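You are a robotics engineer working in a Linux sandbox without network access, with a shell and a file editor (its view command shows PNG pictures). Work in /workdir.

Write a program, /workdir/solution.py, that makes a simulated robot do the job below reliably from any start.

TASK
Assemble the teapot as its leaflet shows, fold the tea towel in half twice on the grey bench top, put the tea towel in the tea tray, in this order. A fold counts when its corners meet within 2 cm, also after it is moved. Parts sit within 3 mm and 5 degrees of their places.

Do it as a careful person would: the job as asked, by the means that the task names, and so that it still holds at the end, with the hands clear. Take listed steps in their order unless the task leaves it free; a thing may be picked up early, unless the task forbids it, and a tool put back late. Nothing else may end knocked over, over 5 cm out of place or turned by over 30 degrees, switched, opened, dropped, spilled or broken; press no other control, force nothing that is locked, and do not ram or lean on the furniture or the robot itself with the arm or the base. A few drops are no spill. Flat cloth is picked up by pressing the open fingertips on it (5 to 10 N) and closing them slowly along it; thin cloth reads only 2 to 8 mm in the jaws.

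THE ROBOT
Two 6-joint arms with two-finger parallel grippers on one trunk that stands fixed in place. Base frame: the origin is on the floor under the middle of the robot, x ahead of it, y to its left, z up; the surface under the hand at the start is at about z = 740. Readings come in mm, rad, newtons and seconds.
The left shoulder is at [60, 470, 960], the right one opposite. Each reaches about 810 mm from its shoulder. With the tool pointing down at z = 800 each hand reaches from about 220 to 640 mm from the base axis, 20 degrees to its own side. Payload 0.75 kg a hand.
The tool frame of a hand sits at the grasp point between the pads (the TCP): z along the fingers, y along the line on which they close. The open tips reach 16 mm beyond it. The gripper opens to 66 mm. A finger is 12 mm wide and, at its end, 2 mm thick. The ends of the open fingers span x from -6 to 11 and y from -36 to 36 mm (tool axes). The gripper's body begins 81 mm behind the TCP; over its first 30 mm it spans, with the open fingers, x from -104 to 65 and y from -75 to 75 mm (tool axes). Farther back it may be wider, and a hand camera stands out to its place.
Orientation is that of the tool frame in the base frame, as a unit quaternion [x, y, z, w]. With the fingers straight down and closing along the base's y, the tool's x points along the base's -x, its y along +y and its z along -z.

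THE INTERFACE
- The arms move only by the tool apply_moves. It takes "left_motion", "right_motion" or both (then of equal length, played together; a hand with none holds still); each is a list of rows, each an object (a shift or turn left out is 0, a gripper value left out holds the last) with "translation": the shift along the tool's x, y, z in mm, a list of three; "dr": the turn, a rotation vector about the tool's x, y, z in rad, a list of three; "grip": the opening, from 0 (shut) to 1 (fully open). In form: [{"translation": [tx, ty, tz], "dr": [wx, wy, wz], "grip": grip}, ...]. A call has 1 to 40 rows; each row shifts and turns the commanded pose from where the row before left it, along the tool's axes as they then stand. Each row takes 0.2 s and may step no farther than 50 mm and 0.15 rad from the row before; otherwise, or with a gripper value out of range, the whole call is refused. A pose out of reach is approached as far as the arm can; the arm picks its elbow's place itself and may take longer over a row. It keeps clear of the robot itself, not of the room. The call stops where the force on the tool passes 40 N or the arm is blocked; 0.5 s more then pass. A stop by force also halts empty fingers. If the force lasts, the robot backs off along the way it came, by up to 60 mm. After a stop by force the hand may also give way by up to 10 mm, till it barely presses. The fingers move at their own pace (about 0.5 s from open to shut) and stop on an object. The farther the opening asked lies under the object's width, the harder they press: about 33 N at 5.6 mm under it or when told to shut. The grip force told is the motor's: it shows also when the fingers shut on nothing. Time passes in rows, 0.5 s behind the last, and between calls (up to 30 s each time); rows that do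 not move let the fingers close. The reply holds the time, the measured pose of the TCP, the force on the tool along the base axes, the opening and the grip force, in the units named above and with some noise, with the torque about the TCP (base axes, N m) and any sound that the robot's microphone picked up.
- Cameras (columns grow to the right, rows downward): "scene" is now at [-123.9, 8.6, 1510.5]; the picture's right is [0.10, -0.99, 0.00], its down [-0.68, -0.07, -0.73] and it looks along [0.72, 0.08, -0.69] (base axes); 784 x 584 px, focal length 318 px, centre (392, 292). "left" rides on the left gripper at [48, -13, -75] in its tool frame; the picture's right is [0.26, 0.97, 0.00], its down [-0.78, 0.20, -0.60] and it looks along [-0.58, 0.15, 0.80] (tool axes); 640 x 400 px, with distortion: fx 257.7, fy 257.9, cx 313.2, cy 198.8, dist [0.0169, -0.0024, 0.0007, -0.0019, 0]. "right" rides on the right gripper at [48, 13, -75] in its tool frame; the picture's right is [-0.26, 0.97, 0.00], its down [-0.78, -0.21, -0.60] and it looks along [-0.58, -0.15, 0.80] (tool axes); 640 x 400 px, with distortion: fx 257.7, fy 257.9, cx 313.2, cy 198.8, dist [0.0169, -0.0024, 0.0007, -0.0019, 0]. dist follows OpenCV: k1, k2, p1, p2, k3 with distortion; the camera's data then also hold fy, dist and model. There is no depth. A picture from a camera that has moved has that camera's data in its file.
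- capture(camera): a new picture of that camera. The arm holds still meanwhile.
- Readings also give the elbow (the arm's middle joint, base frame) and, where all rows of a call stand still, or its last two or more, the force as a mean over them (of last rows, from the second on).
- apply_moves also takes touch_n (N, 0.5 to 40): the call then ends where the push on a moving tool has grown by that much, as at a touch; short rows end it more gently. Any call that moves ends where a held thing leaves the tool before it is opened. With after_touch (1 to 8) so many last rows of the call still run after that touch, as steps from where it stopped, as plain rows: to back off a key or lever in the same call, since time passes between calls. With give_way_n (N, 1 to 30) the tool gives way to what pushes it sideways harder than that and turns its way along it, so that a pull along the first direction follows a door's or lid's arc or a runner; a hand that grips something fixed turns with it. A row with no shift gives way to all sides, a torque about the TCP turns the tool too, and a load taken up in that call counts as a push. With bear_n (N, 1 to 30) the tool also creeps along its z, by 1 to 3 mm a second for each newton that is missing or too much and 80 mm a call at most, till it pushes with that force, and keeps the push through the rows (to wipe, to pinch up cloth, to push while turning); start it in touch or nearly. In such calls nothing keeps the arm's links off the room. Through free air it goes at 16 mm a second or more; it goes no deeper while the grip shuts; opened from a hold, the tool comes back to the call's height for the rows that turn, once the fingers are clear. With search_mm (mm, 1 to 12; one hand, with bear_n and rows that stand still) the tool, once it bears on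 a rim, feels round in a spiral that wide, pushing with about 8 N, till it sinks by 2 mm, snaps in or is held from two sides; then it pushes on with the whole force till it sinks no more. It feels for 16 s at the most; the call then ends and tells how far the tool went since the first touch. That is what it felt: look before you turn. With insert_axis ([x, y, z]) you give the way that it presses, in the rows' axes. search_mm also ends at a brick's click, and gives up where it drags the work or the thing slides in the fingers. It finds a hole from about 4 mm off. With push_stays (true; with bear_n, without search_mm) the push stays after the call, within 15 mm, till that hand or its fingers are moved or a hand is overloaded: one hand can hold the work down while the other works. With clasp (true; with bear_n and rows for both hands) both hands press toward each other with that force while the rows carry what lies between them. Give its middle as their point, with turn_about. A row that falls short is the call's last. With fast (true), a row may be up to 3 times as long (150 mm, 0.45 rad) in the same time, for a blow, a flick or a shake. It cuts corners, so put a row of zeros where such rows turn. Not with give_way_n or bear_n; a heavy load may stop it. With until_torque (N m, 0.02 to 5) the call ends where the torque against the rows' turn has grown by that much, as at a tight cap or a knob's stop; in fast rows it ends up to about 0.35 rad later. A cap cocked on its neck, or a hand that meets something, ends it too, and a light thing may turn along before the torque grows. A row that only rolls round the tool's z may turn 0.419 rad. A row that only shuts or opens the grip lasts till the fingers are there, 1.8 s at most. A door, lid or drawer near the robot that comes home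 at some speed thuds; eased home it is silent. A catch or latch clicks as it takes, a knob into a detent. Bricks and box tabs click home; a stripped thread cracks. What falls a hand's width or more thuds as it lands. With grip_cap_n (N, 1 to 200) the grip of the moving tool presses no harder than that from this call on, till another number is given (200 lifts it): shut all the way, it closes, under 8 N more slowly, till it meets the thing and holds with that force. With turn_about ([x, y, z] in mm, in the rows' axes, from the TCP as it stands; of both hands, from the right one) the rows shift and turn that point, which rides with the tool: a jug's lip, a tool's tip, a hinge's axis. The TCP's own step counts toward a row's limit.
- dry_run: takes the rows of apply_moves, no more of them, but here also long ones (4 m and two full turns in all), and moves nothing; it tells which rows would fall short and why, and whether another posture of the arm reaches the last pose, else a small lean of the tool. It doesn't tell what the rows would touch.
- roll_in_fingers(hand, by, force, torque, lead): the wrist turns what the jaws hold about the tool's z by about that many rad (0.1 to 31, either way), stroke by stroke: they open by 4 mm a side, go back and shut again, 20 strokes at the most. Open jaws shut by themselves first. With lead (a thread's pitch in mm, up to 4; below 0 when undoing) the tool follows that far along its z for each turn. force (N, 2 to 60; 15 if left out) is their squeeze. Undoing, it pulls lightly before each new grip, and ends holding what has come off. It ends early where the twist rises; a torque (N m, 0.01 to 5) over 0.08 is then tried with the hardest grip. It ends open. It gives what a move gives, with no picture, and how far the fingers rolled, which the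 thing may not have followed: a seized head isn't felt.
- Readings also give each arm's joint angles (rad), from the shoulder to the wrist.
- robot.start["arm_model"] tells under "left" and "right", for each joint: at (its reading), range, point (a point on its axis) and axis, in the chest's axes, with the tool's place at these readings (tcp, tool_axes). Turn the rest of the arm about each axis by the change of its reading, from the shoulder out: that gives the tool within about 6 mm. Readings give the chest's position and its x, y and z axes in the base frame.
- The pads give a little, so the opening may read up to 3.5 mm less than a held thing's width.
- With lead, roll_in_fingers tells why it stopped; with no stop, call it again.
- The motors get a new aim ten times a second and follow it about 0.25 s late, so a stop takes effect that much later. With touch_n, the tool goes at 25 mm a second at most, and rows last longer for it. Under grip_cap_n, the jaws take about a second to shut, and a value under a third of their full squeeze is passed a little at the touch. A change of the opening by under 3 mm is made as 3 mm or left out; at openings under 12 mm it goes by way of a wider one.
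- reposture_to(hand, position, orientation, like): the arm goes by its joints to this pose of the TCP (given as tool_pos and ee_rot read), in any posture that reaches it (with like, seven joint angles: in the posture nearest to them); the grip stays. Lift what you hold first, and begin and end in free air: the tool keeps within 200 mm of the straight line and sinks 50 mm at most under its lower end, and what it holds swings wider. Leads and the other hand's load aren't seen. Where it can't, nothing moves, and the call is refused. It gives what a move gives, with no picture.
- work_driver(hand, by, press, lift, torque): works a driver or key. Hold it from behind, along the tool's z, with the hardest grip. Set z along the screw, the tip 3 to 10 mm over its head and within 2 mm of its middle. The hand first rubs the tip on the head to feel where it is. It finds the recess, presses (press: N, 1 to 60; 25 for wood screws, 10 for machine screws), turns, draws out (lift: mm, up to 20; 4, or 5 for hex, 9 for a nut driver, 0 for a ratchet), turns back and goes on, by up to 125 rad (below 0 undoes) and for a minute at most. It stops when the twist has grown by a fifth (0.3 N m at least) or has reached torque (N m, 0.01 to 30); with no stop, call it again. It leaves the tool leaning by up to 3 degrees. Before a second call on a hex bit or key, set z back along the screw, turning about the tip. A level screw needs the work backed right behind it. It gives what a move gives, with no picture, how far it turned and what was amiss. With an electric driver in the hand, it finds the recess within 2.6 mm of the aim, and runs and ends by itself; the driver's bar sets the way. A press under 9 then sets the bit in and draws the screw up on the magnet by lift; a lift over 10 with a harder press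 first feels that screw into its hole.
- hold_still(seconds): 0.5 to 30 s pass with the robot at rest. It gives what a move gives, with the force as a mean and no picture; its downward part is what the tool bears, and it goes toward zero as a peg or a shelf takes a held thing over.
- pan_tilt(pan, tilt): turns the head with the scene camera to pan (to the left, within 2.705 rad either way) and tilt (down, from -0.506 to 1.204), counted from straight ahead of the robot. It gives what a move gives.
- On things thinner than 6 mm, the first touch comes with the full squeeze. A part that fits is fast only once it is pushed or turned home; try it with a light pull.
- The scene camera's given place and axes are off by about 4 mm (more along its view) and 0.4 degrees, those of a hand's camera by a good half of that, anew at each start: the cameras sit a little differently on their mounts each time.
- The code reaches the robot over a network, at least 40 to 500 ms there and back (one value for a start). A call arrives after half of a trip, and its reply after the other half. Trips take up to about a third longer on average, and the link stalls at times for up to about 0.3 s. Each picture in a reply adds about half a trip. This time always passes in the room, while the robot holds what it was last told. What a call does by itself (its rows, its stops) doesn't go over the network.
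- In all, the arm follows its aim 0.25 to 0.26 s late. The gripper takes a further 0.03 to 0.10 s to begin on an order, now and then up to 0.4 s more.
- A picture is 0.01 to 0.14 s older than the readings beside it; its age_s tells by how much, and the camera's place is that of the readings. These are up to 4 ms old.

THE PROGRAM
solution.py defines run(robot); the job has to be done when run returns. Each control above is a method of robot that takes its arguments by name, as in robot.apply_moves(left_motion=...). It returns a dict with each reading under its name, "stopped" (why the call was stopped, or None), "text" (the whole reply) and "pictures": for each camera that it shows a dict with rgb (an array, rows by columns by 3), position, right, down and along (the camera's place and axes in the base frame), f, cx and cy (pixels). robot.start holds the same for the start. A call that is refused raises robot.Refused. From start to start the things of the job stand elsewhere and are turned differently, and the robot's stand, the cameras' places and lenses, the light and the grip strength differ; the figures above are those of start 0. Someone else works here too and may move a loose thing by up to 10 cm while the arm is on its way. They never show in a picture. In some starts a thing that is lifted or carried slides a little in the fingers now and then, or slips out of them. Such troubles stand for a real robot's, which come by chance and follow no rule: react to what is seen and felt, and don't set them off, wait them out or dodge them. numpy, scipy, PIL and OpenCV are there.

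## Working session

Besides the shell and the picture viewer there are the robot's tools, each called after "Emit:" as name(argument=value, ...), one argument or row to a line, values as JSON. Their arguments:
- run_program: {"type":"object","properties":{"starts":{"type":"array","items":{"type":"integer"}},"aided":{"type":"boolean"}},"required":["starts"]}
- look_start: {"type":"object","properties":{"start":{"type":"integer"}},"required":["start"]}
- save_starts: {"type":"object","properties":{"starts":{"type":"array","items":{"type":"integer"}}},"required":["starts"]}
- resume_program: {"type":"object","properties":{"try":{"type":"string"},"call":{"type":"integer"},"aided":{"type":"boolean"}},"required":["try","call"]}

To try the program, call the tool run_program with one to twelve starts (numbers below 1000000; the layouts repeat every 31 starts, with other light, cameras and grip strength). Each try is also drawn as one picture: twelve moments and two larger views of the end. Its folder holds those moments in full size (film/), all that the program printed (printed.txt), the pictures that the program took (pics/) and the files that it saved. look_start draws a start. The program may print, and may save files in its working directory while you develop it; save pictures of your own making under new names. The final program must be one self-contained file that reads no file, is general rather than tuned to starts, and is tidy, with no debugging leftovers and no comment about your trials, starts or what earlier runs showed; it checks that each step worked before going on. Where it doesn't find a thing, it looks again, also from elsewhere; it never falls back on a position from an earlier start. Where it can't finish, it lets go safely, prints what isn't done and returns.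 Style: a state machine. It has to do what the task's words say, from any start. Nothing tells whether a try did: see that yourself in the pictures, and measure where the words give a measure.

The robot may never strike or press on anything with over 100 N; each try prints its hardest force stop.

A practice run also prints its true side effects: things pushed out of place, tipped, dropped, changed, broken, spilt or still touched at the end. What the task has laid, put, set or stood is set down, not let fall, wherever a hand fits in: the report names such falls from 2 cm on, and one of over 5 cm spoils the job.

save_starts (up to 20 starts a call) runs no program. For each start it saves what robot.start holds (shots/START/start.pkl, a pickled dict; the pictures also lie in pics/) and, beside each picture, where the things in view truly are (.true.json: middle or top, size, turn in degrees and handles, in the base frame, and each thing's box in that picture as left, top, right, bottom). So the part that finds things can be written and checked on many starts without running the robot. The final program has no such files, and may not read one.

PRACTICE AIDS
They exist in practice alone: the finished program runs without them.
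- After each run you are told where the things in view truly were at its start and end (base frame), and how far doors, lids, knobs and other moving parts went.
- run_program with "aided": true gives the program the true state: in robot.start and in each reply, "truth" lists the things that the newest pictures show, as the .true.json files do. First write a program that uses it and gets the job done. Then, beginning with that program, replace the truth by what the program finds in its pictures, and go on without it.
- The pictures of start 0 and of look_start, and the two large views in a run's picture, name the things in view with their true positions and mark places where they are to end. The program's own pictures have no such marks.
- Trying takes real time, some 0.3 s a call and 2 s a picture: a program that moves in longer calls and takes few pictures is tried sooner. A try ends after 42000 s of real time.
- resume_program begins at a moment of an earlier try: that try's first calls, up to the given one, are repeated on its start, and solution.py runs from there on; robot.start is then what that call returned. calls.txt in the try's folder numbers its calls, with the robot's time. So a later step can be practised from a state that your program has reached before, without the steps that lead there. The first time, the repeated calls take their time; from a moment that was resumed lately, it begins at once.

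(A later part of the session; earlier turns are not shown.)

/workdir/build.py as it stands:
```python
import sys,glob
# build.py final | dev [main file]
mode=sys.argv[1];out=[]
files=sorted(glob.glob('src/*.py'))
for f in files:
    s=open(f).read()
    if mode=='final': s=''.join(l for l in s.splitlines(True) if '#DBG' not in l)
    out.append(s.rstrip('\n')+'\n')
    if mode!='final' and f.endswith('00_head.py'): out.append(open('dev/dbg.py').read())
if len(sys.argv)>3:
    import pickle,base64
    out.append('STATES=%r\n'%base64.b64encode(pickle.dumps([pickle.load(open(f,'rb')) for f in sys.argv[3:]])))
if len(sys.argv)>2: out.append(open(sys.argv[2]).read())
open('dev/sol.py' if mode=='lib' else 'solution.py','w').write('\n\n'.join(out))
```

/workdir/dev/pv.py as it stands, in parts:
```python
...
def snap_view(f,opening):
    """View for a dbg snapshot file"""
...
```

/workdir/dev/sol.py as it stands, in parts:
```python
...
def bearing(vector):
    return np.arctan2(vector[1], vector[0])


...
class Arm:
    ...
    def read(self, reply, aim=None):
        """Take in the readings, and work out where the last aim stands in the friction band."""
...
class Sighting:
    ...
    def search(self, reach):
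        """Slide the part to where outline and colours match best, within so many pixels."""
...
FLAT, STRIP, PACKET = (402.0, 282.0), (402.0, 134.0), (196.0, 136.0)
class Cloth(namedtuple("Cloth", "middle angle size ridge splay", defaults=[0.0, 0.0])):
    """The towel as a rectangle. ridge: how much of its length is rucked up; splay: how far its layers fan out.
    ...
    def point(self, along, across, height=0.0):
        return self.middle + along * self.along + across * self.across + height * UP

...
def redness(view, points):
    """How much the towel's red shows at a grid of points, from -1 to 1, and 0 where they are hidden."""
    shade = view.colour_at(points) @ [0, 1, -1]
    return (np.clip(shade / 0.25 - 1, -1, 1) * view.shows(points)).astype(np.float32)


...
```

```bash
cd /workdir && cat src/00_head.py src/10_arm.py src/20_view.py src/70_worker.py
```

```text
"""Assemble the teapot, fold the tea towel twice and lay it in the tea tray.

The robot first finds everything with its cameras and calibrates both arms on what it sees and touches.
Job, at the end of this file, is the state machine; the sections before it hold what its states use.
Lengths are in mm and angles in rad, in the robot's base frame unless said otherwise.
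"""
from collections import namedtuple
from contextlib import suppress
from itertools import product, takewhile

import cv2
import numpy as np
from scipy.optimize import least_squares
from scipy.spatial import cKDTree
from scipy.spatial.transform import Rotation

DEG = np.pi / 180
BENCH = 740.0
UP = np.array([0.0, 0.0, 1.0])


class StepFailed(Exception):
    """A step did not come out as it should."""


def rot(vector):
    return Rotation.from_rotvec(vector).as_matrix()


def rot_y(angle):
    c, s = np.cos(angle), np.sin(angle)
    return np.array([[c, 0, s], [0, 1, 0], [-s, 0, c]])


def rot_z(angle):
    c, s = np.cos(angle), np.sin(angle)
    return np.array([[c, -s, 0], [s, c, 0], [0, 0, 1]])


def rotvec(matrix):
    return Rotation.from_matrix(matrix).as_rotvec()


def length(vector):
    return np.linalg.norm(vector, axis=-1)


def unit(vector):
    return vector / (length(vector)[..., None] + 1e-12)


def at_height(point, z):
    return np.array([point[0], point[1], z], float)


def bearing(vector):
    return np.arctan2(vector[1], vector[0])


def direction(angle):
    return np.array([np.cos(angle), np.sin(angle), 0.0])


def wrap(angle, period=2 * np.pi):
    return (angle + period / 2) % period - period / 2
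# ---------------------------------------------------------------- arms

UPPER_ARM, FOREARM, HAND = 305.85, 300.0, 199.7
MAX_OPENING = 66.0
FINGERTIP = np.array([3.5, 0.0, 16.0])
TOOL_DOWN = np.diag([-1.0, 1.0, -1.0])
CAMERA_MOUNT = {"left": ([47.72, -12.53, -76.33], [-0.5437, -0.4186, 1.2640]),
                "right": ([48.93, 12.48, -74.88], [-0.4482, -0.5821, 1.7588])}


class Arm:
    """Kinematics, calibration and friction state of one arm. A pose is (point, axes)."""

    def __init__(self, side):
        self.side = side
        self.sign = 1 if side == "left" else -1
        self.shoulder = self.given_shoulder = np.array([60.0, 470.0 * self.sign, 960.0])
        self.rest = np.array([230.0, 660.0 * self.sign, 1060.0])     # out of the scene camera's way
        self.stand = np.eye(3)      # how the arm is tilted on its shoulder
        self.mount = (np.array(CAMERA_MOUNT[side][0]), rot(CAMERA_MOUNT[side][1]))
        self.joints = np.zeros(6)   # as the motors read them
        self.offset = np.zeros(6)   # true angle minus reading
        self.slack = np.zeros(6)    # where each aim stands in its friction band, -1 to 1
        self.trend = np.zeros(6)    # which way each joint was last sent, -1 to 1
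        self.opening = MAX_OPENING
        self.force = np.zeros(3)

    def chain(self, q):
        """Elbow, wrist, TCP and tool axes at the joint angles q."""
        upper = self.stand @ rot_z(q[0]) @ rot_y(q[1])
        fore = upper @ rot_y(q[2])
        axes = fore @ rot_z(q[3]) @ rot_y(q[4]) @ rot_z(q[5])
        elbow = self.shoulder + UPPER_ARM * upper[:, 2]
        wrist = elbow + FOREARM * fore[:, 2]
        return elbow, wrist, wrist + HAND * axes[:, 2], axes

    def forward(self, q):
        return self.chain(q)[2:]

    def inverse(self, pose):
        """The joint angles for a pose; toward one that is too far, the elbow still stays a little bent."""
        return self.angles((pose[0] - self.shoulder) @ self.stand, self.stand.T @ pose[1], 20 * DEG)

    @staticmethod
    def angles(point, axes, least_bend=0.0):
        """The joint angles for a pose given in the shoulder's frame."""
        wrist = point - HAND * axes[:, 2]
        cosine = (wrist @ wrist - UPPER_ARM ** 2 - FOREARM ** 2) / (2 * UPPER_ARM * FOREARM)
        elbow = np.arccos(np.clip(cosine, -1, np.cos(least_bend)))
        waist = bearing(wrist)
        shoulder = (np.arctan2(length(wrist[:2]), wrist[2])
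                    - np.arctan2(FOREARM * np.sin(elbow), UPPER_ARM + FOREARM * np.cos(elbow)))
        rest = (rot_z(waist) @ rot_y(shoulder + elbow)).T @ axes
        twist = wrap(np.arctan2(rest[1, 2], rest[0, 2]), np.pi)
        rest = rot_z(-twist) @ rest
        return np.array([waist, shoulder, elbow, twist,
                         np.arctan2(rest[0, 2], rest[2, 2]), np.arctan2(rest[1, 0], rest[1, 1])])

    def cramped(self, pose):
        """Whether the hand comes near the arm's own foot or the wrist nearly straight."""
        return length((pose[0] - self.shoulder)[:2]) < 165 or self.inverse(pose)[4] < 6 * DEG

    def reaches(self, pose, margin=2.0):
        """Whether the pose keeps clear of the joints' ends and of a straight elbow or wrist."""
        q = self.inverse(pose) / DEG
        return (q[1] < 81.3 - margin and 27 < q[2] < 158 and abs(q[3]) < 87 - 6 * margin
                and 5 + 3 * margin < q[4] < 125 - 5 * margin and abs(q[5]) < 166 and not self.cramped(pose))

    @property
    def pose(self):
        return self.forward(self.joints + self.offset)

    @property
    def parked(self):
        return length(self.pose[0] - self.rest) < 30

    def facing(self, point, lean=0.0, roll=0.0):
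        """Tool axes pointing down at a point, leaning away from the shoulder."""
        return rot_z(bearing(point - self.shoulder)) @ rot_y(-lean) @ rot_z(roll) @ TOOL_DOWN

    @staticmethod
    def friction(q):
        """Sag under gravity and half the width of the friction band, for each joint."""
        fore, hand = np.sin(q[1] + q[2]), np.sin(q[1] + q[2] + q[4])
        load = np.sin(q[1]) + 0.76 * fore + 0.19 * hand
        sag = np.array([0, 14.2 * load, 9.2 * fore, 0, 5.2 * hand, 0])
        band = np.array([2.2, 4.3 + 6.6 * abs(load), 5.5, 2.1, 2.6, 2.1])
        return sag / 1000, band / 1000

    def aim(self, q, slack):
        sag, band = self.friction(q)
        return q - sag + slack * band

    def aims(self, path):
        """Joint aims that take the tool along the path, beginning with the present aim."""
        q, goals = self.joints, [self.inverse(pose) - self.offset for pose in path]
        slack = np.where((goals[0] - q) * self.trend > 0, self.trend, self.slack)
        aims = [self.aim(q, slack)]
        for index, goal in enumerate(goals):
            ahead = np.clip(slack + (goal - q) / 0.0005, -1, 1)
            if index == 0:
                aims.append(self.aim(q, slack + 0.8 * (ahead - slack)))
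            q, slack = goal, ahead
            aims.append(self.aim(q, slack))
        self.trend = slack
        return np.array(aims)

    def read(self, reply, aim=None):
        """Take in the readings, and work out where the last aim stands in the friction band."""
        side = self.side
        axes = Rotation.from_quat(reply[side + "_ee_rot"]).as_matrix()
        self.joints = self.angles(reply[side + "_tool_pos"] - self.given_shoulder, axes)
        self.opening = reply[side + "_gripper_width"]
        self.force = np.array(reply[side + "_ft_force"])
        if aim is not None:
            sag, band = self.friction(self.joints)
            self.slack = np.clip((aim - self.joints + sag) / band, -1, 1)

    def line(self, goal, step=30.0, start=None, count=None):
        """Poses along a straight line; the hand turns the way that its wrist allows."""
        point, axes = start = start or self.pose
        change = self.inverse(goal) - self.inverse(start)
        yaw = rotvec(goal[1] @ axes.T)[2]
        yaw += 2 * np.pi * np.round((change[0] - change[5] - yaw) / (2 * np.pi))
        rest = rotvec(rot_z(-yaw) @ goal[1] @ axes.T)
        turn = abs(yaw) + length(rest)
        count = count or int(np.ceil(max(length(goal[0] - point) / step, turn / min(0.12, step / 150), 1)))
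        return [(point + (goal[0] - point) * t, rot_z(yaw * t) @ rot(rest * t) @ axes)
                for t in np.arange(1, count + 1) / count]

    def sweep(self, goal, count):
        """Poses on the way to the goal with each joint turning evenly."""
        return [self.forward(q) for q in np.linspace(self.inverse(self.pose), self.inverse(goal), count + 1)[1:]]


def tips_of(pose):
    return pose[0] + pose[1] @ FINGERTIP


def tips_at(point, axes):
    return point - axes @ FINGERTIP, axes


def raised(pose, height):
    return pose[0] + height * UP, pose[1]


def withdrawn(pose, distance):
    return pose[0] - distance * pose[1][:, 2], pose[1]


def in_step(ways):
    """Each arm's poses, regrouped as goals that hold one pose for every arm."""
    return [dict(zip(ways, poses)) for poses in zip(*ways.values())]


def rows_between(poses):
    return [{"translation": (a[1].T @ (b[0] - a[0])).tolist(), "dr": rotvec(a[1].T @ b[1]).tolist()}
            for a, b in zip(poses, poses[1:])]


class Rig:
    """The robot's motions, in true poses."""

    def __init__(self, robot):
        self.robot = robot
        self.left, self.right = self.arms = Arm("left"), Arm("right")
        for arm in self.arms:
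            arm.read(robot.start)

    def play(self, rows, aims=None, **options):
        """One call of apply_moves; aims are the joint aims at which its rows end."""
        reply = self.robot.apply_moves(**{arm.side + "_motion": rows[arm] for arm in rows}, **options)
        dbg_reply(reply, rows, options)  #DBG
        stopped = reply["stopped"]
        for arm in self.arms:
            arm.read(reply, (aims or {}).get(arm))
            if stopped and arm in rows:
                arm.read(reply, arm.joints)
                arm.trend = arm.slack
        if stopped:
            raise StepFailed(stopped)

    def follow(self, paths, opening=None):
        """Move the arms together along paths of equal length, with the jaws going evenly to an opening if given."""
        aims = {arm: arm.aims(path) for arm, path in paths.items()}
        parts = 1
        for arm in aims:
            rows = rows_between([arm.forward(q) for q in aims[arm]])
            parts = np.maximum(parts, [max(length(np.array(row["translation"])) / 46,
                                           length(np.array(row["dr"])) / 0.14) for row in rows])
        rows = {}
        for arm, coarse in aims.items():
            fine = [coarse[0]]
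            for a, b, n in zip(coarse, coarse[1:], np.ceil(parts).astype(int)):
                fine += [a + (b - a) * (k + 1) / n for k in range(n)]
            aims[arm] = fine[1:] + fine[-1:] * 2
            rows[arm] = rows_between([arm.forward(q) for q in fine]) + [{}, {}]
            if opening:
                for row, gap in zip(rows[arm], np.linspace(arm.opening, opening, len(fine))[1:]):
                    row["grip"] = gap / MAX_OPENING
        for first in range(0, len(rows[arm]), 40):
            batch = slice(first, first + 40)
            self.play({arm: rows[arm][batch] for arm in rows}, {arm: aims[arm][batch][-1] for arm in rows})

    def move(self, arm, *poses, step=30.0, **options):
        """Move one arm in straight lines through the poses."""
        path = [arm.pose]
        for pose in poses:
            path += arm.line(pose, step, path[-1])
        self.follow({arm: path[1:]}, **options)

    def together(self, *goals, step=30.0):
        """Move the arms in step through the goals, each of which holds a pose for every arm."""
        paths = {arm: [arm.pose] for arm in goals[0]}
        for goal in goals:
            count = max(len(arm.line(goal[arm], step, path[-1])) for arm, path in paths.items())
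            for arm, path in paths.items():
                path += arm.line(goal[arm], start=path[-1], count=count)
        self.follow({arm: path[1:] for arm, path in paths.items()})

    def shift(self, arm, by, **options):
        point, axes = arm.pose
        self.move(arm, (point + by, axes), **options)

    def settle(self, arm, pose, tolerance=1.0, step=15.0):
        """Move to the pose and correct until the readings agree with it."""
        for _ in range(5):
            if length(arm.pose[0] - pose[0]) < tolerance:
                break
            self.move(arm, pose, step=step)

    def press(self, arms, force):
        """Sink in short steps until each hand pushes down with this force; the arms are stiffer close in."""
        for _ in range(14):
            steps = {arm: -UP * max(length((arm.pose[0] - arm.shoulder)[:2]) / 280, 1.2)
                     for arm in arms if arm.force[2] < force}
            if not steps:
                return
            self.play({arm: [{"translation": (step @ arm.pose[1]).tolist()}, {}, {}] for arm, step in steps.items()})
        raise StepFailed("the fingers found nothing to press on")

    def stroke(self, shifts, openings):
        """Shift each hand evenly while its jaws go through these openings."""
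        self.play({arm: [{"translation": (shift @ arm.pose[1] / len(openings)).tolist(), "grip": opening / MAX_OPENING}
                         for opening in openings] + [{}, {}] for arm, shift in shifts.items()})

    def grip(self, arms, *openings, **options):
        """Take the jaws through these openings, in mm."""
        rows = [{"grip": float(np.clip(opening / MAX_OPENING, 0, 1))} for opening in openings] + [{}]
        self.play({arm: rows for arm in arms}, **options)
# ---------------------------------------------------------------- pictures

# A finger's edges as the hand camera sees them, and its hull; y counts outward from its pad.
FINGER_EDGES = np.array([[[7.3, 0.0, 15.6], [1.3, -0.1, 15.5]],
                         [[-1.8, 0.2, 12.5], [-22.26, 5.91, -43.5]],
                         [[9.44, 2.83, 13.5], [15.83, 16.83, -18.5]]])
FINGER_HULLS = [np.array([[9.3, 0, 15.6], [-0.7, 0, 15.6], [9.3, 2.5, 15.6], [-28, 7, -58], [19, 24, -35],
                          [5, 34, -62]]),
                np.array([[19, 8, -31], [21, 23, -33], [17, 34, -35], [8, 44, -46], [-25, 60, -66], [-25, 20, -66]])]


def on_fingers(points, opening):
    """Points of one finger, placed on both in the tool frame."""
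    return [(points + [0, opening / 2, 0]) * [1, sign, 1] for sign in (1, -1)]


class View:
    """A picture with the pose of its camera; a hand's picture follows that arm's calibration."""

    def __init__(self, picture, arm=None, joints=None):
        self.rgb = picture["rgb"]
        self.focal = np.array([picture["f"], picture.get("fy", picture["f"])])
        self.centre = np.array([picture["cx"], picture["cy"]])
        self.distortion = np.array(picture.get("dist", np.zeros(5)), float)
        self.arm = arm
        hidden = np.pad(np.zeros(np.subtract(self.rgb.shape[:2], 2), np.uint8), 1, constant_values=1)
        if arm:
            self.joints = arm.joints if joints is None else joints
            self.follow_arm()
            for hull in FINGER_HULLS:
                for points in on_fingers(hull, arm.opening):
                    pixels = self.lens((points - arm.mount[0]) @ arm.mount[1]).astype(np.int32)
                    cv2.fillConvexPoly(hidden, cv2.convexHull(pixels), 1)
        else:
            axes = np.column_stack([picture[key] for key in ("right", "down", "along")])
            self.given = np.array(picture["position"], float), rot(rotvec(axes))
            self.correct(np.zeros(6))
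        self.clear = cv2.dilate(hidden, np.ones((9, 9))) == 0
        self.smooth = cv2.GaussianBlur(self.rgb.astype(np.float32) + 25, (0, 0), 0.7)
        self.tone = np.log(self.smooth)
        slope = cv2.Sobel(self.tone, -1, 1, 0) + 1j * cv2.Sobel(self.tone, -1, 0, 1)
        # The direction across the edges at each pixel, as a complex number with its angle doubled.
        self.grain = (slope ** 2).sum(2) / ((abs(slope) ** 2).sum(2) + 0.05)
        # Lightness, red over green and green over blue, each against the bare bench.
        self.colour = (self.tone - self.bench_tone()) @ np.float32([[1 / 3, 1, 0], [1 / 3, -1, 1], [1 / 3, 0, -1]])

    def follow_arm(self):
        point, axes = self.tool = self.arm.forward(self.joints + self.arm.offset)
        self.eye, self.axes = point + axes @ self.arm.mount[0], axes @ self.arm.mount[1]

    def correct(self, error):
        """Shift and turn the scene camera from its given pose, along its own axes."""
        point, axes = self.given
        self.error, self.eye, self.axes = error, point + axes @ error[:3], axes @ rot(error[3:])

    def lens(self, points):
        """Pixels of points given in the camera's frame."""
        k1, k2, p1, p2, _ = self.distortion
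        x, y = np.moveaxis(points[..., :2] / np.maximum(points[..., 2:], 1), -1, 0)
        r2 = np.minimum(x * x + y * y, 4)
        gain = 1 + k1 * r2 + k2 * r2 * r2 + np.clip(2 * p1 * y + 2 * p2 * x, -0.1, 0.1)
        return np.stack([x * gain + p2 * r2, y * gain + p1 * r2], -1) * self.focal + self.centre

    def project(self, points):
        return self.lens((points - self.eye) @ self.axes)

    def cast(self, pixel, z):
        """The point at height z that a pixel shows."""
        ideal = cv2.undistortPoints(((pixel - self.centre) / self.focal).reshape(1, 1, 2), np.eye(3), self.distortion)
        ray = self.axes @ np.append(ideal, 1)
        return self.eye + ray * (z - self.eye[2]) / min(ray[2], -0.05)

    def sample(self, image, pixels):
        x, y = np.moveaxis(np.rint(pixels).astype(int), -1, 0)
        return image[np.clip(y, 0, image.shape[0] - 1), np.clip(x, 0, image.shape[1] - 1)]

    def colour_at(self, grid):
        return cv2.remap(self.colour, self.project(grid).astype(np.float32), None, cv2.INTER_LINEAR)

    def shows(self, points):
        return self.sample(self.clear, self.project(points))

    def bench_tone(self):
        pixels = self.project(np.mgrid[260:880:10, -480:560:10, BENCH:BENCH + 1].reshape(3, -1).T)
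        tones = self.sample(self.tone, pixels[self.sample(self.clear, pixels)])
        grey = tones[abs(tones[:, 0] - tones[:, 1] - 0.05) < 0.2]
        return np.median(grey if len(grey) > 20 else self.tone[self.clear], axis=0)

    def nearest_edges(self, pixels, normals, reach):
        """How far along each normal the likeliest edge lies, and its weight from 0 to 1."""
        steps = np.arange(-reach - 1, reach + 1.01, 0.5)
        shades = 0
        for side in (-1, 0, 1):
            spots = (pixels + side * normals[:, ::-1] * [1, -1])[:, None] + normals[:, None] * steps[:, None]
            shades += cv2.remap(self.smooth, spots.astype(np.float32), None, cv2.INTER_CUBIC,
                                borderMode=cv2.BORDER_REPLICATE)
        slope = length((shades[:, 2:] - shades[:, :-2]) / shades.mean(1, keepdims=True))
        before, peak, after, steps = slope[:, :-2], slope[:, 1:-1], slope[:, 2:], steps[2:-2]
        merit = np.sqrt(peak) * ((peak >= before) & (peak > after)) * np.exp(-(steps / reach) ** 2)
        best = np.arange(len(pixels)), merit.argmax(1)
        fine = 0.25 * (after - before)[best] / ((2 * peak - before - after)[best] + 1e-9)
        return steps[best[1]] + np.clip(fine, -0.5, 0.5), np.minimum(peak[best] / 0.1, 1) * (merit[best] > 0)


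def normals_of(pixels, ahead):
    return unit((ahead - pixels)[:, ::-1] * [1, -1])


def calibrate_mount(arm, pictures):
    """Find where the camera sits on the hand from the fingers, which stay put in all its pictures."""
    view = View({**pictures[0], "rgb": np.mean([picture["rgb"] for picture in pictures], axis=0)}, arm)
    start, end = np.concatenate(on_fingers(FINGER_EDGES, arm.opening)).transpose(1, 0, 2)
    shares = np.linspace(0, 1, 14)[:, None, None]
    points, ahead = [(start + (end - start) * t).reshape(-1, 3) for t in (shares, shares + 0.01)]
    place, axes = arm.mount

    def mount(change):
        return place + 2 * change[:3], rot(0.25 * DEG * change[3:]) @ axes

    def project(spots, change):
        return view.lens((spots - mount(change)[0]) @ mount(change)[1])

    change = np.zeros(6)
    for reach in (22, 10, 4, 2):
        pixels = project(points, change)
        normals = normals_of(pixels, project(ahead, change))
        gaps, weights = view.nearest_edges(pixels, normals, reach)
        weights *= ((pixels > 3) & (pixels < np.array(view.rgb.shape[1::-1]) - 4)).all(1)
        change = least_squares(
            lambda c: np.append((((project(points, c) - pixels) * normals).sum(1) - gaps) * weights, 0.3 * c),
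            change, loss="soft_l1", f_scale=0.15 * reach).x
    dbg("mount", arm.side, change, np.median(abs(gaps)))  #DBG
    arm.mount = mount(change)
# ---------------------------------------------------------------- looking and getting about

class Worker(Rig):
    """The robot with its cameras and what it knows of the bench."""

    def __init__(self, robot):
        super().__init__(robot)
        self.bench = Bench()
        self.scene_error = np.zeros(6)
        self.first_scene = None

    def picture(self, camera):
        return self.robot.capture(camera=camera)["pictures"][camera]

    def hand_view(self, arm):
        return dbg_view(self.picture(arm.side), arm)  #DBG
        return View(self.picture(arm.side), arm)

    def overview(self, attempt=0):
        """The bench in the scene camera, with the hands out of the way and the head turned anew at each attempt."""
        self.park(*self.arms)
        self.robot.pan_tilt(pan=(0.05, 0.35, -0.15)[attempt % 3], tilt=0.88)
        view = View(self.picture("scene"))
        view.correct(self.scene_error)
        self.bench.read_flat_things(view)
        return view

    def travel(self, arm, goal, part=None, load=None, step=35.0):
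        others = [hand_points(other.pose, other.opening) for other in self.arms if other is not arm]
        self.follow({arm: route(arm, goal, np.concatenate([self.bench.obstacles(part), *others]), load, step)})

    def park(self, *arms):
        """Take the hands up, back toward their shoulders, and aside."""
        ways = {}
        for arm in arms:
            if not arm.parked:
                point = arm.pose[0]
                out = at_height(point - arm.shoulder, 0)
                high = at_height(arm.shoulder + unit(out) * min(length(out), 430), max(point[2], 1030))
                ways[arm] = [raised(arm.pose, np.clip(1000 - point[2], 0, 120)),
                             *((spot, arm.facing(spot)) for spot in (high, arm.rest))]
        if ways:
            self.together(*in_step(ways), step=40)

    def survey_pictures(self, arm, targets, swing):
        """Pictures of each target from two sides, with the joint angles at which they were taken."""
        shots = []
        for index, target in enumerate(targets):
            for side, best in ((1, 25), (-1, 50))[::(-1) ** index]:
                heading = bearing(target - arm.shoulder) + side * swing
                for slant in sorted(range(10, 70, 5), key=lambda slant: abs(slant - best - 1)):
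                    axes = tool_axes(heading, min(slant - 25, 25) * DEG)
                    eye = at_height(target, 1010) - direction(heading) * (1010 - target[2]) * np.tan(slant * DEG)
                    pose = eye - axes @ arm.mount[0], axes
                    ahead = (eye - arm.shoulder) @ direction(bearing(target - arm.shoulder))
                    if ahead > 160 and arm.reaches(pose) and room(arm, pose, MAX_OPENING, self.bench.obstacles()) > 40:
                        self.travel(arm, pose)
                        shots.append((self.picture(arm.side), arm.joints))
                        break
        self.park(arm)
        return shots

    def feel_bench(self, arm):
        """Touch down lightly at spots far apart; returns the joint angles and the height at each."""
        obstacles = self.bench.obstacles()
        poses = [tips_at(spot, arm.facing(spot)) for spot in self.bench.open_spots(60)]
        poses = [pose for pose in poses if arm.reaches(raised(pose, 60)) and arm.reaches(pose)
                 and room(arm, pose, MAX_OPENING, obstacles) > 20]
        touches, visited = [], [arm.shoulder * [1, 2, 1]]
        for _ in range(min(4, len(poses))):
            pose = max(poses, key=lambda pose: length(pose[0] - visited).min())
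            self.travel(arm, raised(pose, 30))
            self.move(arm, raised(pose, 5), step=5)
            self.press([arm], 8)
            dbg("touch", arm.side, tips_of(pose), tips_of(arm.pose) - tips_of(pose), arm.force)  #DBG
            touches.append((arm, arm.joints, tips_of(pose)[2]))
            visited.append(pose[0])
            self.move(arm, raised(pose, 30), step=10)
        self.park(arm)
        return touches

    def survey(self, attempt):
        """Find everything, and calibrate both arms on the parts."""
        self.grip(self.arms, MAX_OPENING)
        bench, scene = self.bench, self.overview(attempt)
        found = [scan(scene, part) for part in PARTS]
        missing = [s.part.name for s in found if s.merit < GOOD_MATCH]
        missing += [name for name in ("towel", "tray", "leaflet") if getattr(bench, name) is None]
        if missing:
            raise StepFailed("not found: " + ", ".join(missing))
        bench.feet = {s.part: s.foot for s in found}
        bench.handle = handle_bearing(scene, bench.feet[TEAPOT])
        views = []
        for arm in self.arms:
            targets = sorted(bench.feet.values(), key=lambda foot: length(foot - arm.shoulder))[:3 + attempt]
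            shots = self.survey_pictures(arm, targets, (35 - 20 * attempt) * DEG)
            if len(shots) < 3:
                raise StepFailed(f"too few places for the {arm.side} hand to look from")
            calibrate_mount(arm, [picture for picture, _ in shots])
            views += [View(picture, arm, joints) for picture, joints in shots]
        calibration = Calibration(self.arms, scene, found)
        calibration.add_views(views)
        for arm in self.arms:
            calibration.touches += self.feel_bench(arm)
        calibration.adjust()
        dbg("cal", [(a.offset / DEG, a.shoulder - a.given_shoulder, rotvec(a.stand) / DEG) for a in self.arms], np.array([tips_of(a.forward(q + a.offset))[2] - z for a, q, z in calibration.touches]))  #DBG
        bench.feet, self.scene_error, self.first_scene = calibration.feet, scene.error, scene
        bench.read_flat_things(scene)
        dbg("handle", bench.handle / DEG - 360, [(p.name, f[:2]) for p, f in bench.feet.items()])  #DBG
```

```bash
cd /workdir && cat dev/pinch_t.py dev/pv.py dev/f1s.py dev/tw.py dev/mk.sh dev/lg.sh; ls runs/065_start129 runs/065_start129/* | head -120
```

```text
from pv import *
ims=[]
for d in sys.argv[1:]:
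    L=open(d+'/log.txt').read().split('\n');on=False;out=[]
    for l in L:
        if 'STATE' in l: on='fold_once' in l;C=[]
        m=re.search(r'corner \S+ \S+ (\S+) \[(.*?)\]',l)
        if m and on: C.append(np.array(m[2].split(),float))
        m=re.match(r'\[(\d+) \d+\] pinched .*?TRUE (\[\[.*?\]\]) top (\S+)',l)
        if m and on:
            cloth=Cloth(np.mean(C,0),bearing(C[2]+C[3]-C[0]-C[1]),(402.,240.))
            for side,k,e in(('left',-1,-1),('right',0,1)):
                v=snap_view(f'{d}/s{int(m[1])+k:03d}_{side}_pinched.png',2.5);im=v.rgb[...,::-1].copy()
                for s in(1,-1):
                    got=[];sol.dbg_corner=lambda merit,*a:got.append(merit)
                    r=find_corner(v,cloth,e,s,30,1,0);out.append('%.2f%s'%(got[0],((r.middle-cloth.middle)@rot_z(cloth.angle))[:2].round().astype(int).tolist()))
                    cv2.polylines(im,[v.project(np.array([r.corner(e,s)+x for x in(-20*e*r.along,0,-45*s*r.across)])).astype(np.int32)],0,(255,255,0),2)
                ims.append(cv2.resize(im,(256,160),interpolation=cv2.INTER_AREA))
    print(d[5:],*out)
while len(ims)%6: ims.append(ims[0]*0)
cv2.imwrite('/tmp/m.png',np.vstack([np.hstack(ims[i:i+6]) for i in range(0,len(ims),6)]))
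from sv import *
import os
GIVEN={'left':([48,-13,-75],[[0.26,0.97,0],[-0.78,0.20,-0.60],[-0.58,0.15,0.80]]),'right':([48,13,-75],[[-0.26,0.97,0],[-0.78,-0.21,-0.60],[-0.58,-0.15,0.80]])}
S0=pickle.load(open('/workdir/shots/0/start.pkl','rb'))
for side in GIVEN:
    R=Rotation.from_quat(S0[side+'_ee_rot']).as_matrix();p=S0['pictures'][side]
    GIVEN[side]=(np.array(p['position'])-S0[side+'_tool_pos'])@R,R.T@rot(rotvec(np.column_stack([p[k] for k in('right','down','along')])))
def snap_view(f,opening):
    """View for a dbg snapshot file"""
    d=os.path.dirname(f);side=f.split('_')[-2];im=np.array(Image.open(f))[::-1,::-1];n=int(os.path.basename(f)[1:4])
    for g in sorted(glob.glob(d+f'/pics/*_{side}.png'))[::-1]:
        if np.array_equal(np.array(Image.open(g).convert('RGB')),im): break
    else: raise KeyError(f)
    j=json.load(open(g[:-3]+'json'));j['rgb']=np.ascontiguousarray(im)
    a=Arm(side);s=first_state(d)['arms'][side=='right'];vars(a).update(s)
    R=rot(rotvec(np.column_stack([j[k] for k in('right','down','along')])))@GIVEN[side][1].T;p=np.array(j['position'])-R@GIVEN[side][0]
    a.joints=a.angles(p-a.given_shoulder,R);a.opening=opening
    return View(j,a)
import sys,re,glob,os,numpy as np
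for d in sys.argv[1:]:
    if not os.path.exists(d+'/log.txt'): continue
    on=False;out=[]
    for l in open(d+'/log.txt'):
        if 'STATE' in l: on='fold_once' in l
        m=re.match(r'\[(\d+) (\d+)\] (see|shut|hanging) (.*?)TRUE (\[\[.*?\]\]) top (\S+)',l)
        if on and ' pressed ' in l: t0=int(l.split()[1][:-1]);F=[np.array(eval(x)) for x in re.findall(r'array\((\[.*?\])\)',l)]
        if m:
            c=np.array(eval(m[5]),float)
            if m[3]=='see': c0=c
            elif on and m[3]=='shut':
                u=(c0[1]-c0[0])/280;g=((c-c0)@u).round().astype(int);out.append(f'R{g[0]},{g[1]} L{g[3]},{g[2]} w{m[4]}F{F[1][2]:.0f},{F[3][2]:.0f} t{int(m[2])-t0}')
            elif on: out.append(f'dz {c[0,2]-c[1,2]:.0f},{c[3,2]-c[2,2]:.0f}')
    if out: print(d[5:].replace('start',''),*out)
import sys,re,glob,numpy as np
# towel gaps by stage, in the frame of the packet (along, across) relative to corner 1
for d in sys.argv[1:]:
    L=open(d+'/log.txt').read().split('\n');out=[];ang=None
    for l in L:
        m=re.search(r'fold place \S+ \[.*?\] \[.*?\] (\S+)',l)
        if m: ang=np.radians(float(m[1]))
        m=re.match(r'\[(\d+) \d+\] (\w+) .*?TRUE (\[\[.*?\]\]) top (\S+)',l)
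        if m:
            c=np.array(eval(m[3]),float);D=np.linalg.norm(c[:,None]-c,axis=2)
            if D.max()<70:
                s=f'{m[2]}:{D.max():.0f}'
                if m[2] in('down','free'):
                    R=np.array([[np.cos(ang),-np.sin(ang)],[np.sin(ang),np.cos(ang)]]);s+=str(((c[[0,2,3],:2]-c[1,:2])@R).round().astype(int).tolist()).replace(' ','')
                out.append(s)
            elif D[0,1]<60 and m[2] in('see','scooped','top'): out.append(f'{m[2]}:{D[0,1]:.0f}/{D[2,3]:.0f}')
        if ' home ' in l and ang is not None: h=[round(float(x)) for x in re.findall(r'\((\S+?)\)',l)];out.append(str(h) if max(h)>10 else '')
        if 'FAILED' in l and ang is not None: out.append('FAIL')
    print(d[5:],*out)
# mk.sh "python settings" [states]
(cat dev/guard.py; echo "$1") > /tmp/main.py; shift; python build.py dev /tmp/main.py "$@"
python solution.py
# lg.sh dir start-pattern end-pattern [exclude]
awk "/$2/{p=1} p&&/$3/{exit} p" runs/$1/log.txt | egrep -v "likeliest|\] (towel|tray|leaflet) |${4:-zzzz}" | sed 's/array//g; s/np.float64//g; s/{}//; s/ open [0-9.]* d01.*d13 [0-9]*//; s/  */ /g; s/741\. //; s/[(),]//g; s/^\[\([0-9]*\) [0-9]*\]/\1/; s/\([0-9][0-9][0-9]\)\.[0-9]*/\1/g' | cut -c1-${W:-190}
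runs/065_start129/calls.txt
runs/065_start129/film.png
runs/065_start129/log.txt
runs/065_start129/printed.txt
runs/065_start129/s358_scene_see.png
runs/065_start129/s381_scene_see.png
runs/065_start129/s398_left_pinched.png
runs/065_start129/s399_right_pinched.png
runs/065_start129/s401_left_hanging.png
runs/065_start129/s402_right_hanging.png
runs/065_start129/s405_left_laid.png
runs/065_start129/s406_right_laid.png
runs/065_start129/s412_scene_see.png
runs/065_start129/s427_scene_see.png
runs/065_start129/s446_right_tent.png
runs/065_start129/s449_right_under.png
runs/065_start129/s453_left_scooped.png
runs/065_start129/s454_right_scooped.png
runs/065_start129/s459_right_tent.png
runs/065_start129/s462_right_under.png
runs/065_start129/s466_left_scooped.png
runs/065_start129/s467_right_scooped.png
runs/065_start129/s472_right_tent.png
runs/065_start129/s475_right_under.png
runs/065_start129/s479_left_scooped.png
runs/065_start129/s480_right_scooped.png
runs/065_start129/s489_scene_see.png
runs/065_start129/s506_scene_see.png
runs/065_start129/s525_right_tent.png
runs/065_start129/s528_right_under.png
runs/065_start129/s532_left_scooped.png
runs/065_start129/s533_right_scooped.png
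runs/065_start129/s538_right_tent.png
runs/065_start129/s541_right_under.png
runs/065_start129/s545_left_scooped.png
runs/065_start129/s546_right_scooped.png
runs/065_start129/s552_right_tent.png
runs/065_start129/s555_right_under.png
runs/065_start129/s559_left_scooped.png
runs/065_start129/s560_right_scooped.png
runs/065_start129/s569_scene_see.png
runs/065_start129/s584_scene_see.png
runs/065_start129/s602_right_tent.png
runs/065_start129/s605_right_under.png
runs/065_start129/s609_left_scooped.png
runs/065_start129/s610_right_scooped.png
runs/065_start129/s612_scene_top.png
runs/065_start129/s613_left_top.png
runs/065_start129/s614_right_top.png
runs/065_start129/s616_right_near.png
runs/065_start129/s619_left_down.png
runs/065_start129/s620_right_down.png
runs/065_start129/s623_left_low.png
runs/065_start129/s624_right_low.png
runs/065_start129/s627_right_open.png
runs/065_start129/s629_right_free.png
runs/065_start129/s634_scene_see.png
runs/065_start129/s648_scene_see.png
runs/065_start129/s661_right_pinched.png
runs/065_start129/s663_right_lifted.png
runs/065_start129/s665_scene_towing.png
runs/065_start129/s666_right_towing.png
runs/065_start129/s668_right_towed.png
runs/065_start129/s671_right_loose.png
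runs/065_start129/s675_scene_see.png
runs/065_start129/s687_scene_see.png
runs/065_start129/solution.py
runs/065_start129/state115.pkl
runs/065_start129/state140.pkl
runs/065_start129/state165.pkl
runs/065_start129/state185.pkl
runs/065_start129/state217.pkl
runs/065_start129/state247.pkl
runs/065_start129/state273.pkl
runs/065_start129/state300.pkl
runs/065_start129/state321.pkl
runs/065_start129/state354.pkl
runs/065_start129/state358.pkl
runs/065_start129/state374.pkl
runs/065_start129/state377.pkl
runs/065_start129/state381.pkl
runs/065_start129/state408.pkl
runs/065_start129/state412.pkl
runs/065_start129/state423.pkl
runs/065_start129/state427.pkl
runs/065_start129/state482.pkl
runs/065_start129/state485.pkl
runs/065_start129/state489.pkl
runs/065_start129/state502.pkl
runs/065_start129/state506.pkl
runs/065_start129/state562.pkl
runs/065_start129/state565.pkl
runs/065_start129/state569.pkl
runs/065_start129/state580.pkl
runs/065_start129/state584.pkl
runs/065_start129/state610.pkl
runs/065_start129/state630.pkl
runs/065_start129/state634.pkl
runs/065_start129/state644.pkl
runs/065_start129/state648.pkl
runs/065_start129/state671.pkl
runs/065_start129/state675.pkl
runs/065_start129/state683.pkl
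runs/065_start129/state687.pkl
runs/065_start129/state97.pkl
runs/065_start129/views.pkl

runs/065_start129:
calls.txt
film
film.png
log.txt
pics
printed.txt
s358_scene_see.png
s381_scene_see.png
s398_left_pinched.png
s399_right_pinched.png
s401_left_hanging.png
s402_right_hanging.png
```

```bash
cd /workdir && python dev/f1s.py runs/06[2-5]* ; sh dev/lg.sh 065_start129 "STATE look_at_towel" "STATE take_end" | head -70; cat dev/mont.py
```

```text
062_112 R26,-18 L22,-22 w[2.2, 1.9] F8,10 t6 dz 2,-3
062_117 R22,-22 L24,-17 w[2.4, 2.2] F9,10 t8 dz 2,-4
062_118 R24,-19 L22,-21 w[2.3, 2.1] F10,9 t7 dz 2,-2
062_119 R22,-20 L25,-19 w[2.4, 2.2] F9,10 t5 dz 3,-5
062_120 R23,-20 L22,-19 w[2.8, 2.4] F10,8 t10 dz 2,-3
062_121 R24,-19 L22,-16 w[2.4, 2.1] F11,7 t6 dz 2,-3
062_122 R23,-20 L25,-18 w[3.4, 2.2] F8,8 t11 dz 2,-2
062_123 R24,-20 L22,-19 w[4.1, 2.0] F9,8 t10 dz 3,-4
062_124 R23,-17 L21,-19 w[2.4, 2.4] F7,10 t8 dz 2,-3
062_125 R21,-21 L20,-21 w[2.4, 3.2] F8,10 t12 dz 2,-3
062_126 R23,-18 L20,-22 w[2.2, 1.9] F9,7 t7 dz 3,-4
062_135 R24,-18 L22,-18 w[2.2, 2.2] F10,8 t7 dz 2,-3
064_190 R24,-20 L22,-18 w[2.4, 2.0] F8,9 t23 dz 2,-3
064_191 R24,-20 L21,-22 w[2.2, 3.9] F12,11 t11 dz 2,-3
064_197 R25,-17 L23,-20 w[2.2, 2.0] F9,10 t5 dz 2,-3
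065_129 R24,-20 L29,10 w[0.6, 2.8] F8,10 t12 R24,-16 L47,-18 w[2.5, 2.2] F7,9 t7 dz 2,20
065_146 R22,-20 L23,-22 w[2.2, 2.2] F9,7 t6 dz 2,-3
354 STATE look_at_towel
358 see TRUE [[274 -213 753] [552 -206 741] [537 196 741] [256 179 744]] top 753 sides [402 281 392 278] []
358 around teapot 0.74 [504 272 785 ] 0.00 50.25 TRUE [508 273 831] z [785 877] tilt 0 yaw 180
358 SEE [406 -7.6] 92.25 [288 408] 0.93
358 STATE fold_once
362 corner -1 1 0.86 [538 197 ] moved [-1. -1.] 0.00 true-seen [[1.7 -1.9 0.0]]
362 corner -1 -1 0.85 [256 181 ] moved [-1.8 -6.1] 0.00 true-seen [[2.6 -0.3 3.0]]
365 corner 1 1 0.91 [ 554 -204 ] moved [-0.9 -2. ] 0.00 true-seen [[1.0 -2.7 0.0]]
365 corner 1 -1 0.88 [ 270 -216 ] moved [-2.9 -2.1] 0.00 true-seen [[-2.9 3.2 12.0]]
365 strip place 13.16 [330 -0.4 ] -90.00 13.06
372 pressed [[-0.1 -0.1 0.5] [-0.4 0.5 7.9] [0.7 0.2 0.3] [-3.9 -2.2 9.8]]
373 TEXT ['stopped in row 8 left hand: the held thing left the tool; the commanded pose is now the measured one']
374 shut [0.6 2.8] TRUE [[298 -214 752] [532 -211 741] [547 191 741] [285 184 743]] top 758 sides [402 262 398 234] 
374 FAILED the tea towel is not in the fingers 
374 STATE let_go_of_towel
377 STATE look_at_towel
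381 see TRUE [[275 -213 742] [553 -205 741] [539 197 741] [264 182 743]] top 746 sides [402 275 395 278] []
381 around teapot 0.65 [506 273 785 ] 0.00 28.16 TRUE [508 273 831] z [785 877] tilt 0 yaw 180
381 SEE [411 -6.4] 91.26 [286 405] 0.93
381 STATE fold_once
385 corner -1 1 0.88 [542 198 ] moved [-5. 0.9] 0.00 true-seen [[1.4 -3.6 0.0]]
385 corner -1 -1 0.87 [263 184 ] moved [-1.8 -7. ] 0.00 true-seen [[2.4 0.1 2.0]]
389 corner 1 1 0.91 [ 556 -205 ] moved [ 0. -1.] 0.00 true-seen [[-0.4 -3.5 0.0]]
389 corner 1 -1 0.87 [ 276 -212 ] moved [ 2. -2.] 0.00 true-seen [[0.5 -1.6 1.0]]
389 strip place 14.36 [330 1.3 ] -90.00 14.73
395 pressed [[-0.7 0.4 0.3] [-3. 2. 7.] [-0.6 -1.  0.3] [-4.7 -2.6 9.3]]
397 shut [2.5 2.2] TRUE [[299 -214 748] [537 -204 741] [521 198 741] [311 185 744]] top 759 sides [402 210 399 238] 
399 pinched TRUE [[299 -214 748] [537 -204 741] [521 198 741] [311 185 744]] top 759 sides [402 210 399 238] [[403 175 742] 2.5 [ 417 -194 743] 2.2]
400 off {'right': [-1.5 0.1 -6.8]}
402 hanging TRUE [[411 -207 780] [419 -206 778] [404 196 782] [396 190 802]] top 921 sides [402 101 410 8] [[402 179 905 ] 2.5 [ 414 -194 904] 1.9]
406 laid TRUE [[263 -199 744] [267 -198 741] [268 205 741] [289 201 746]] top 767 sides [396 115 404 120] [[382 187 750] 2.5 [ 383 -185 752] 1.9]
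408 STATE look_at_towel
412 see TRUE [[260 -192 743] [263 -191 741] [286 211 741] [304 206 746]] top 756 sides [138 403 137 393] []
412 around teapot 0.73 [505 272 785 ] 0.00 44.36 TRUE [508 273 831] z [785 877] tilt 0 yaw 180
412 SEE [336 6.4] 87.26 [403 152] 0.90
412 fold place 15.44 [ 553 -134 ] [390 -20. 741] -35.00 30.55 38.72
412 STATE slide_towel
412 slide ['left' 12 'right' 12] 12 [ 553 -134 ] -35.00 21.09
420 pressed [[ 0.3 -0.1 0.8] [-0.7 1.4 7.8] [-0.2 -0.3 0.5] [-3.5 -3.4 9.4]]
422 slid [[-3.5 7.  6.5] [ 3.5 -0.8 0.5] [-6.  -2.  3.3] [0.6 4.5 0.5]]
423 off {'left': [ -4.  0.4 -10.4]}
423 STATE look_at_towel
423 close 99 obst 108 ['right' 3 [ 19.8 61.1 26.  15.1 75.8 -44.1]]
427 see TRUE [[666 -297 744] [667 -294 741] [351 -63 741] [363 -52 746]] top 756 sides [389 137 392 138] []
427 around teapot 0.68 [506 273 785 ] 0.00 35.81 TRUE [508 273 831] z [785 877] tilt 0 yaw 180
427 SEE [ 545 -125] 143 [148 399] 0.88
import sys,cv2,numpy as np,os
# usage: mont.py out cols scale rot files...
out,cols,sc,rot=sys.argv[1],int(sys.argv[2]),float(sys.argv[3]),int(sys.argv[4])
ims=[]
for f in sys.argv[5:]:
    im=cv2.imread(f)
    if rot and 'scene' not in f: im=im[::-1,::-1].copy()
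    if im.shape[1]==784: im=im[100:500,72:712].copy()
    im=cv2.resize(im,(int(640*sc),int(400*sc)),interpolation=cv2.INTER_CUBIC if sc>1 else cv2.INTER_AREA)
    cv2.putText(im,os.path.basename(f)[:-4],(5,15),0,0.5,(0,255,255),1)
    ims.append(im)
while len(ims)%cols: ims.append(ims[0]*0)
cv2.imwrite(out,np.vstack([np.hstack(ims[i:i+cols]) for i in range(0,len(ims),cols)]))
```

```bash
cd /workdir && ls runs/065_start146/*.png | head -12; python dev/mont.py /tmp/m.png 3 0.6 0 runs/065_start129/s398_left_pinched.png runs/065_start129/s401_left_hanging.png runs/065_start129/s405_left_laid.png $(ls runs/065_start146/*left_pinched.png | head -1) runs/065_start146/*left_hanging.png runs/065_start146/*left_laid.png $(ls runs/065_start146/*right_pinched.png | head -1) runs/065_start146/*right_hanging.png runs/065_start146/*right_laid.png
```

```text
runs/065_start146/film.png
runs/065_start146/s319_scene_see.png
runs/065_start146/s334_left_pinched.png
runs/065_start146/s335_right_pinched.png
runs/065_start146/s337_left_hanging.png
runs/065_start146/s338_right_hanging.png
runs/065_start146/s341_left_laid.png
runs/065_start146/s342_right_laid.png
runs/065_start146/s348_scene_see.png
runs/065_start146/s362_scene_see.png
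runs/065_start146/s380_right_tent.png
runs/065_start146/s383_right_under.png
```

View /tmp/m.png

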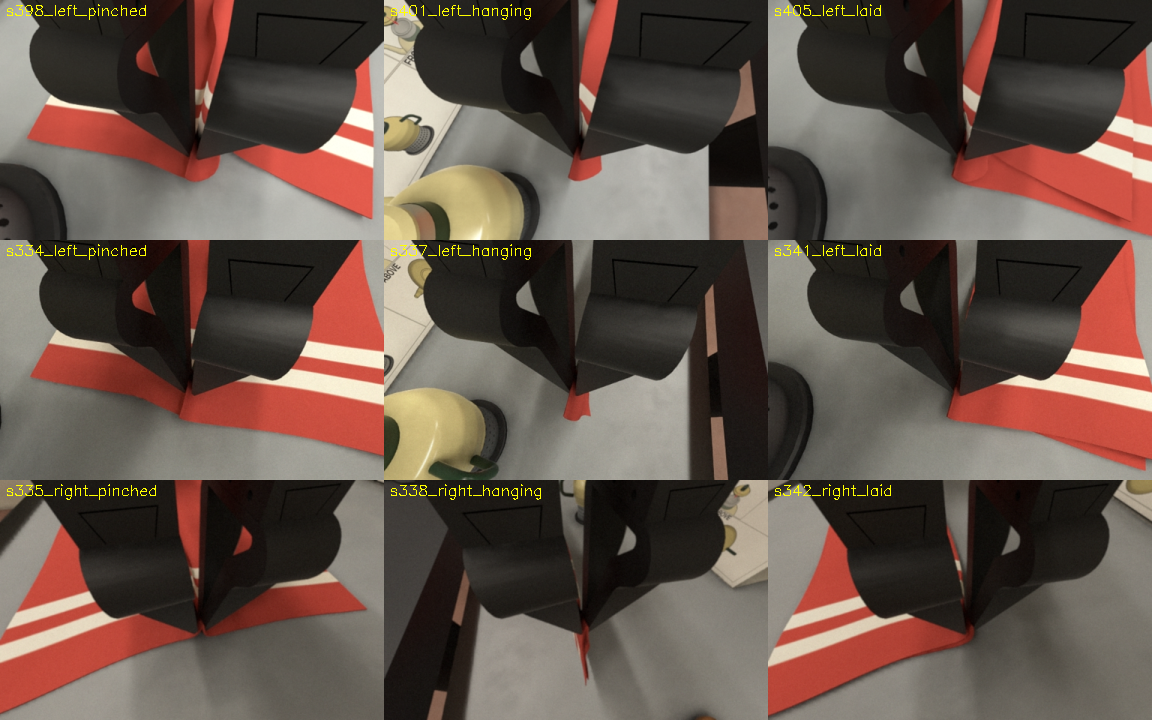

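```bash
cd /workdir && python build.py lib && cat > dev/pinch_t.py <<'E'
from pv import *
for d in sys.argv[1:]:
    if not os.path.exists(d+'/log.txt'): continue
    L=open(d+'/log.txt').read().split('\n');on=False;out=[]
    for l in L:
        if 'STATE' in l: on='fold_once' in l;C=[]
        m=re.search(r'corner \S+ \S+ (\S+) \[(.*?)\]',l)
        if m and on: C.append(np.array(m[2].split(),float))
        m=re.match(r'\[(\d+) \d+\] pinched .*?TRUE (\[\[.*?\]\]) top (\S+)',l)
        if m and on and len(C)==4:
            cloth=Cloth(np.mean(C,0),bearing(C[2]+C[3]-C[0]-C[1]),FLAT)
            for side,k,e in(('left',-1,-1),('right',0,1)):
                try: v=snap_view(f'{d}/s{int(m[1])+k:03d}_{side}_pinched.png',2.5)
                except Exception as ex: out.append('x');continue
                for s in(1,-1):
                    D=np.arange(85,135,2)
                    g=np.array([[cloth.point(e*a,s*x) for a in range(170,201,3)] for x in D])
                    r=redness(v,g);bare=(r.max(1)<=0)&(r.min(1)<0)
                    out.append('%s/%s'%(D[r.max(1)>0].max() if (r.max(1)>0).any() else '-',D[bare].min() if bare.any() else '-'))
    if out: print(d[5:],*out)
E
python dev/pinch_t.py runs/06[0-5]* runs/05[6-9]*
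```

```text
061_start106 123/125 103/105 123/125 111/113
061_start107 123/125 107/- 125/127 107/109
061_start112 129/131 105/- 123/125 109/111
062_start112 123/125 109/- 125/127 105/107
062_start117 127/129 99/- 123/125 107/109
062_start118 123/125 103/105 123/125 111/113
062_start119 125/127 99/101 123/125 107/109
062_start120 125/127 101/- 125/127 107/109
062_start121 129/131 101/- 125/127 105/107
062_start122 127/129 97/- 125/127 105/107
062_start123 125/127 103/- 123/125 111/113
062_start124 125/127 107/- 125/127 105/107
062_start125 123/125 107/- 123/125 109/111
062_start126 123/125 105/- 123/125 103/105
062_start135 127/129 99/- 127/129 107/109
064_start190 125/127 97/- 123/125 109/111
064_start191 123/125 111/- 123/125 107/109
064_start197 125/127 101/- 125/127 111/113
065_start129 123/125 97/99 125/127 111/-
065_start146 123/125 107/- 121/123 111/113
057_start43 x x
057_start46 x x
057_start47 x x
057_start48 x x
057_start49 x x
057_start51 x x
057_start52 x x
057_start53 x x
057_start54 x x
057_start59 x x
057_start60 x x
058_start62 x x
058_start66 x x
058_start67 x x
058_start68 x x
058_start69 x x
058_start73 x x
058_start74 x x
058_start76 x x
058_start77 x x
058_start78 x x
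058_start82 x x
058_start90 x x
059_start100 x x
059_start101 x x
059_start104 x x
059_start93 x x
059_start94 x x
059_start95 x x
059_start96 x x
059_start97 x x
059_start98 x x
```

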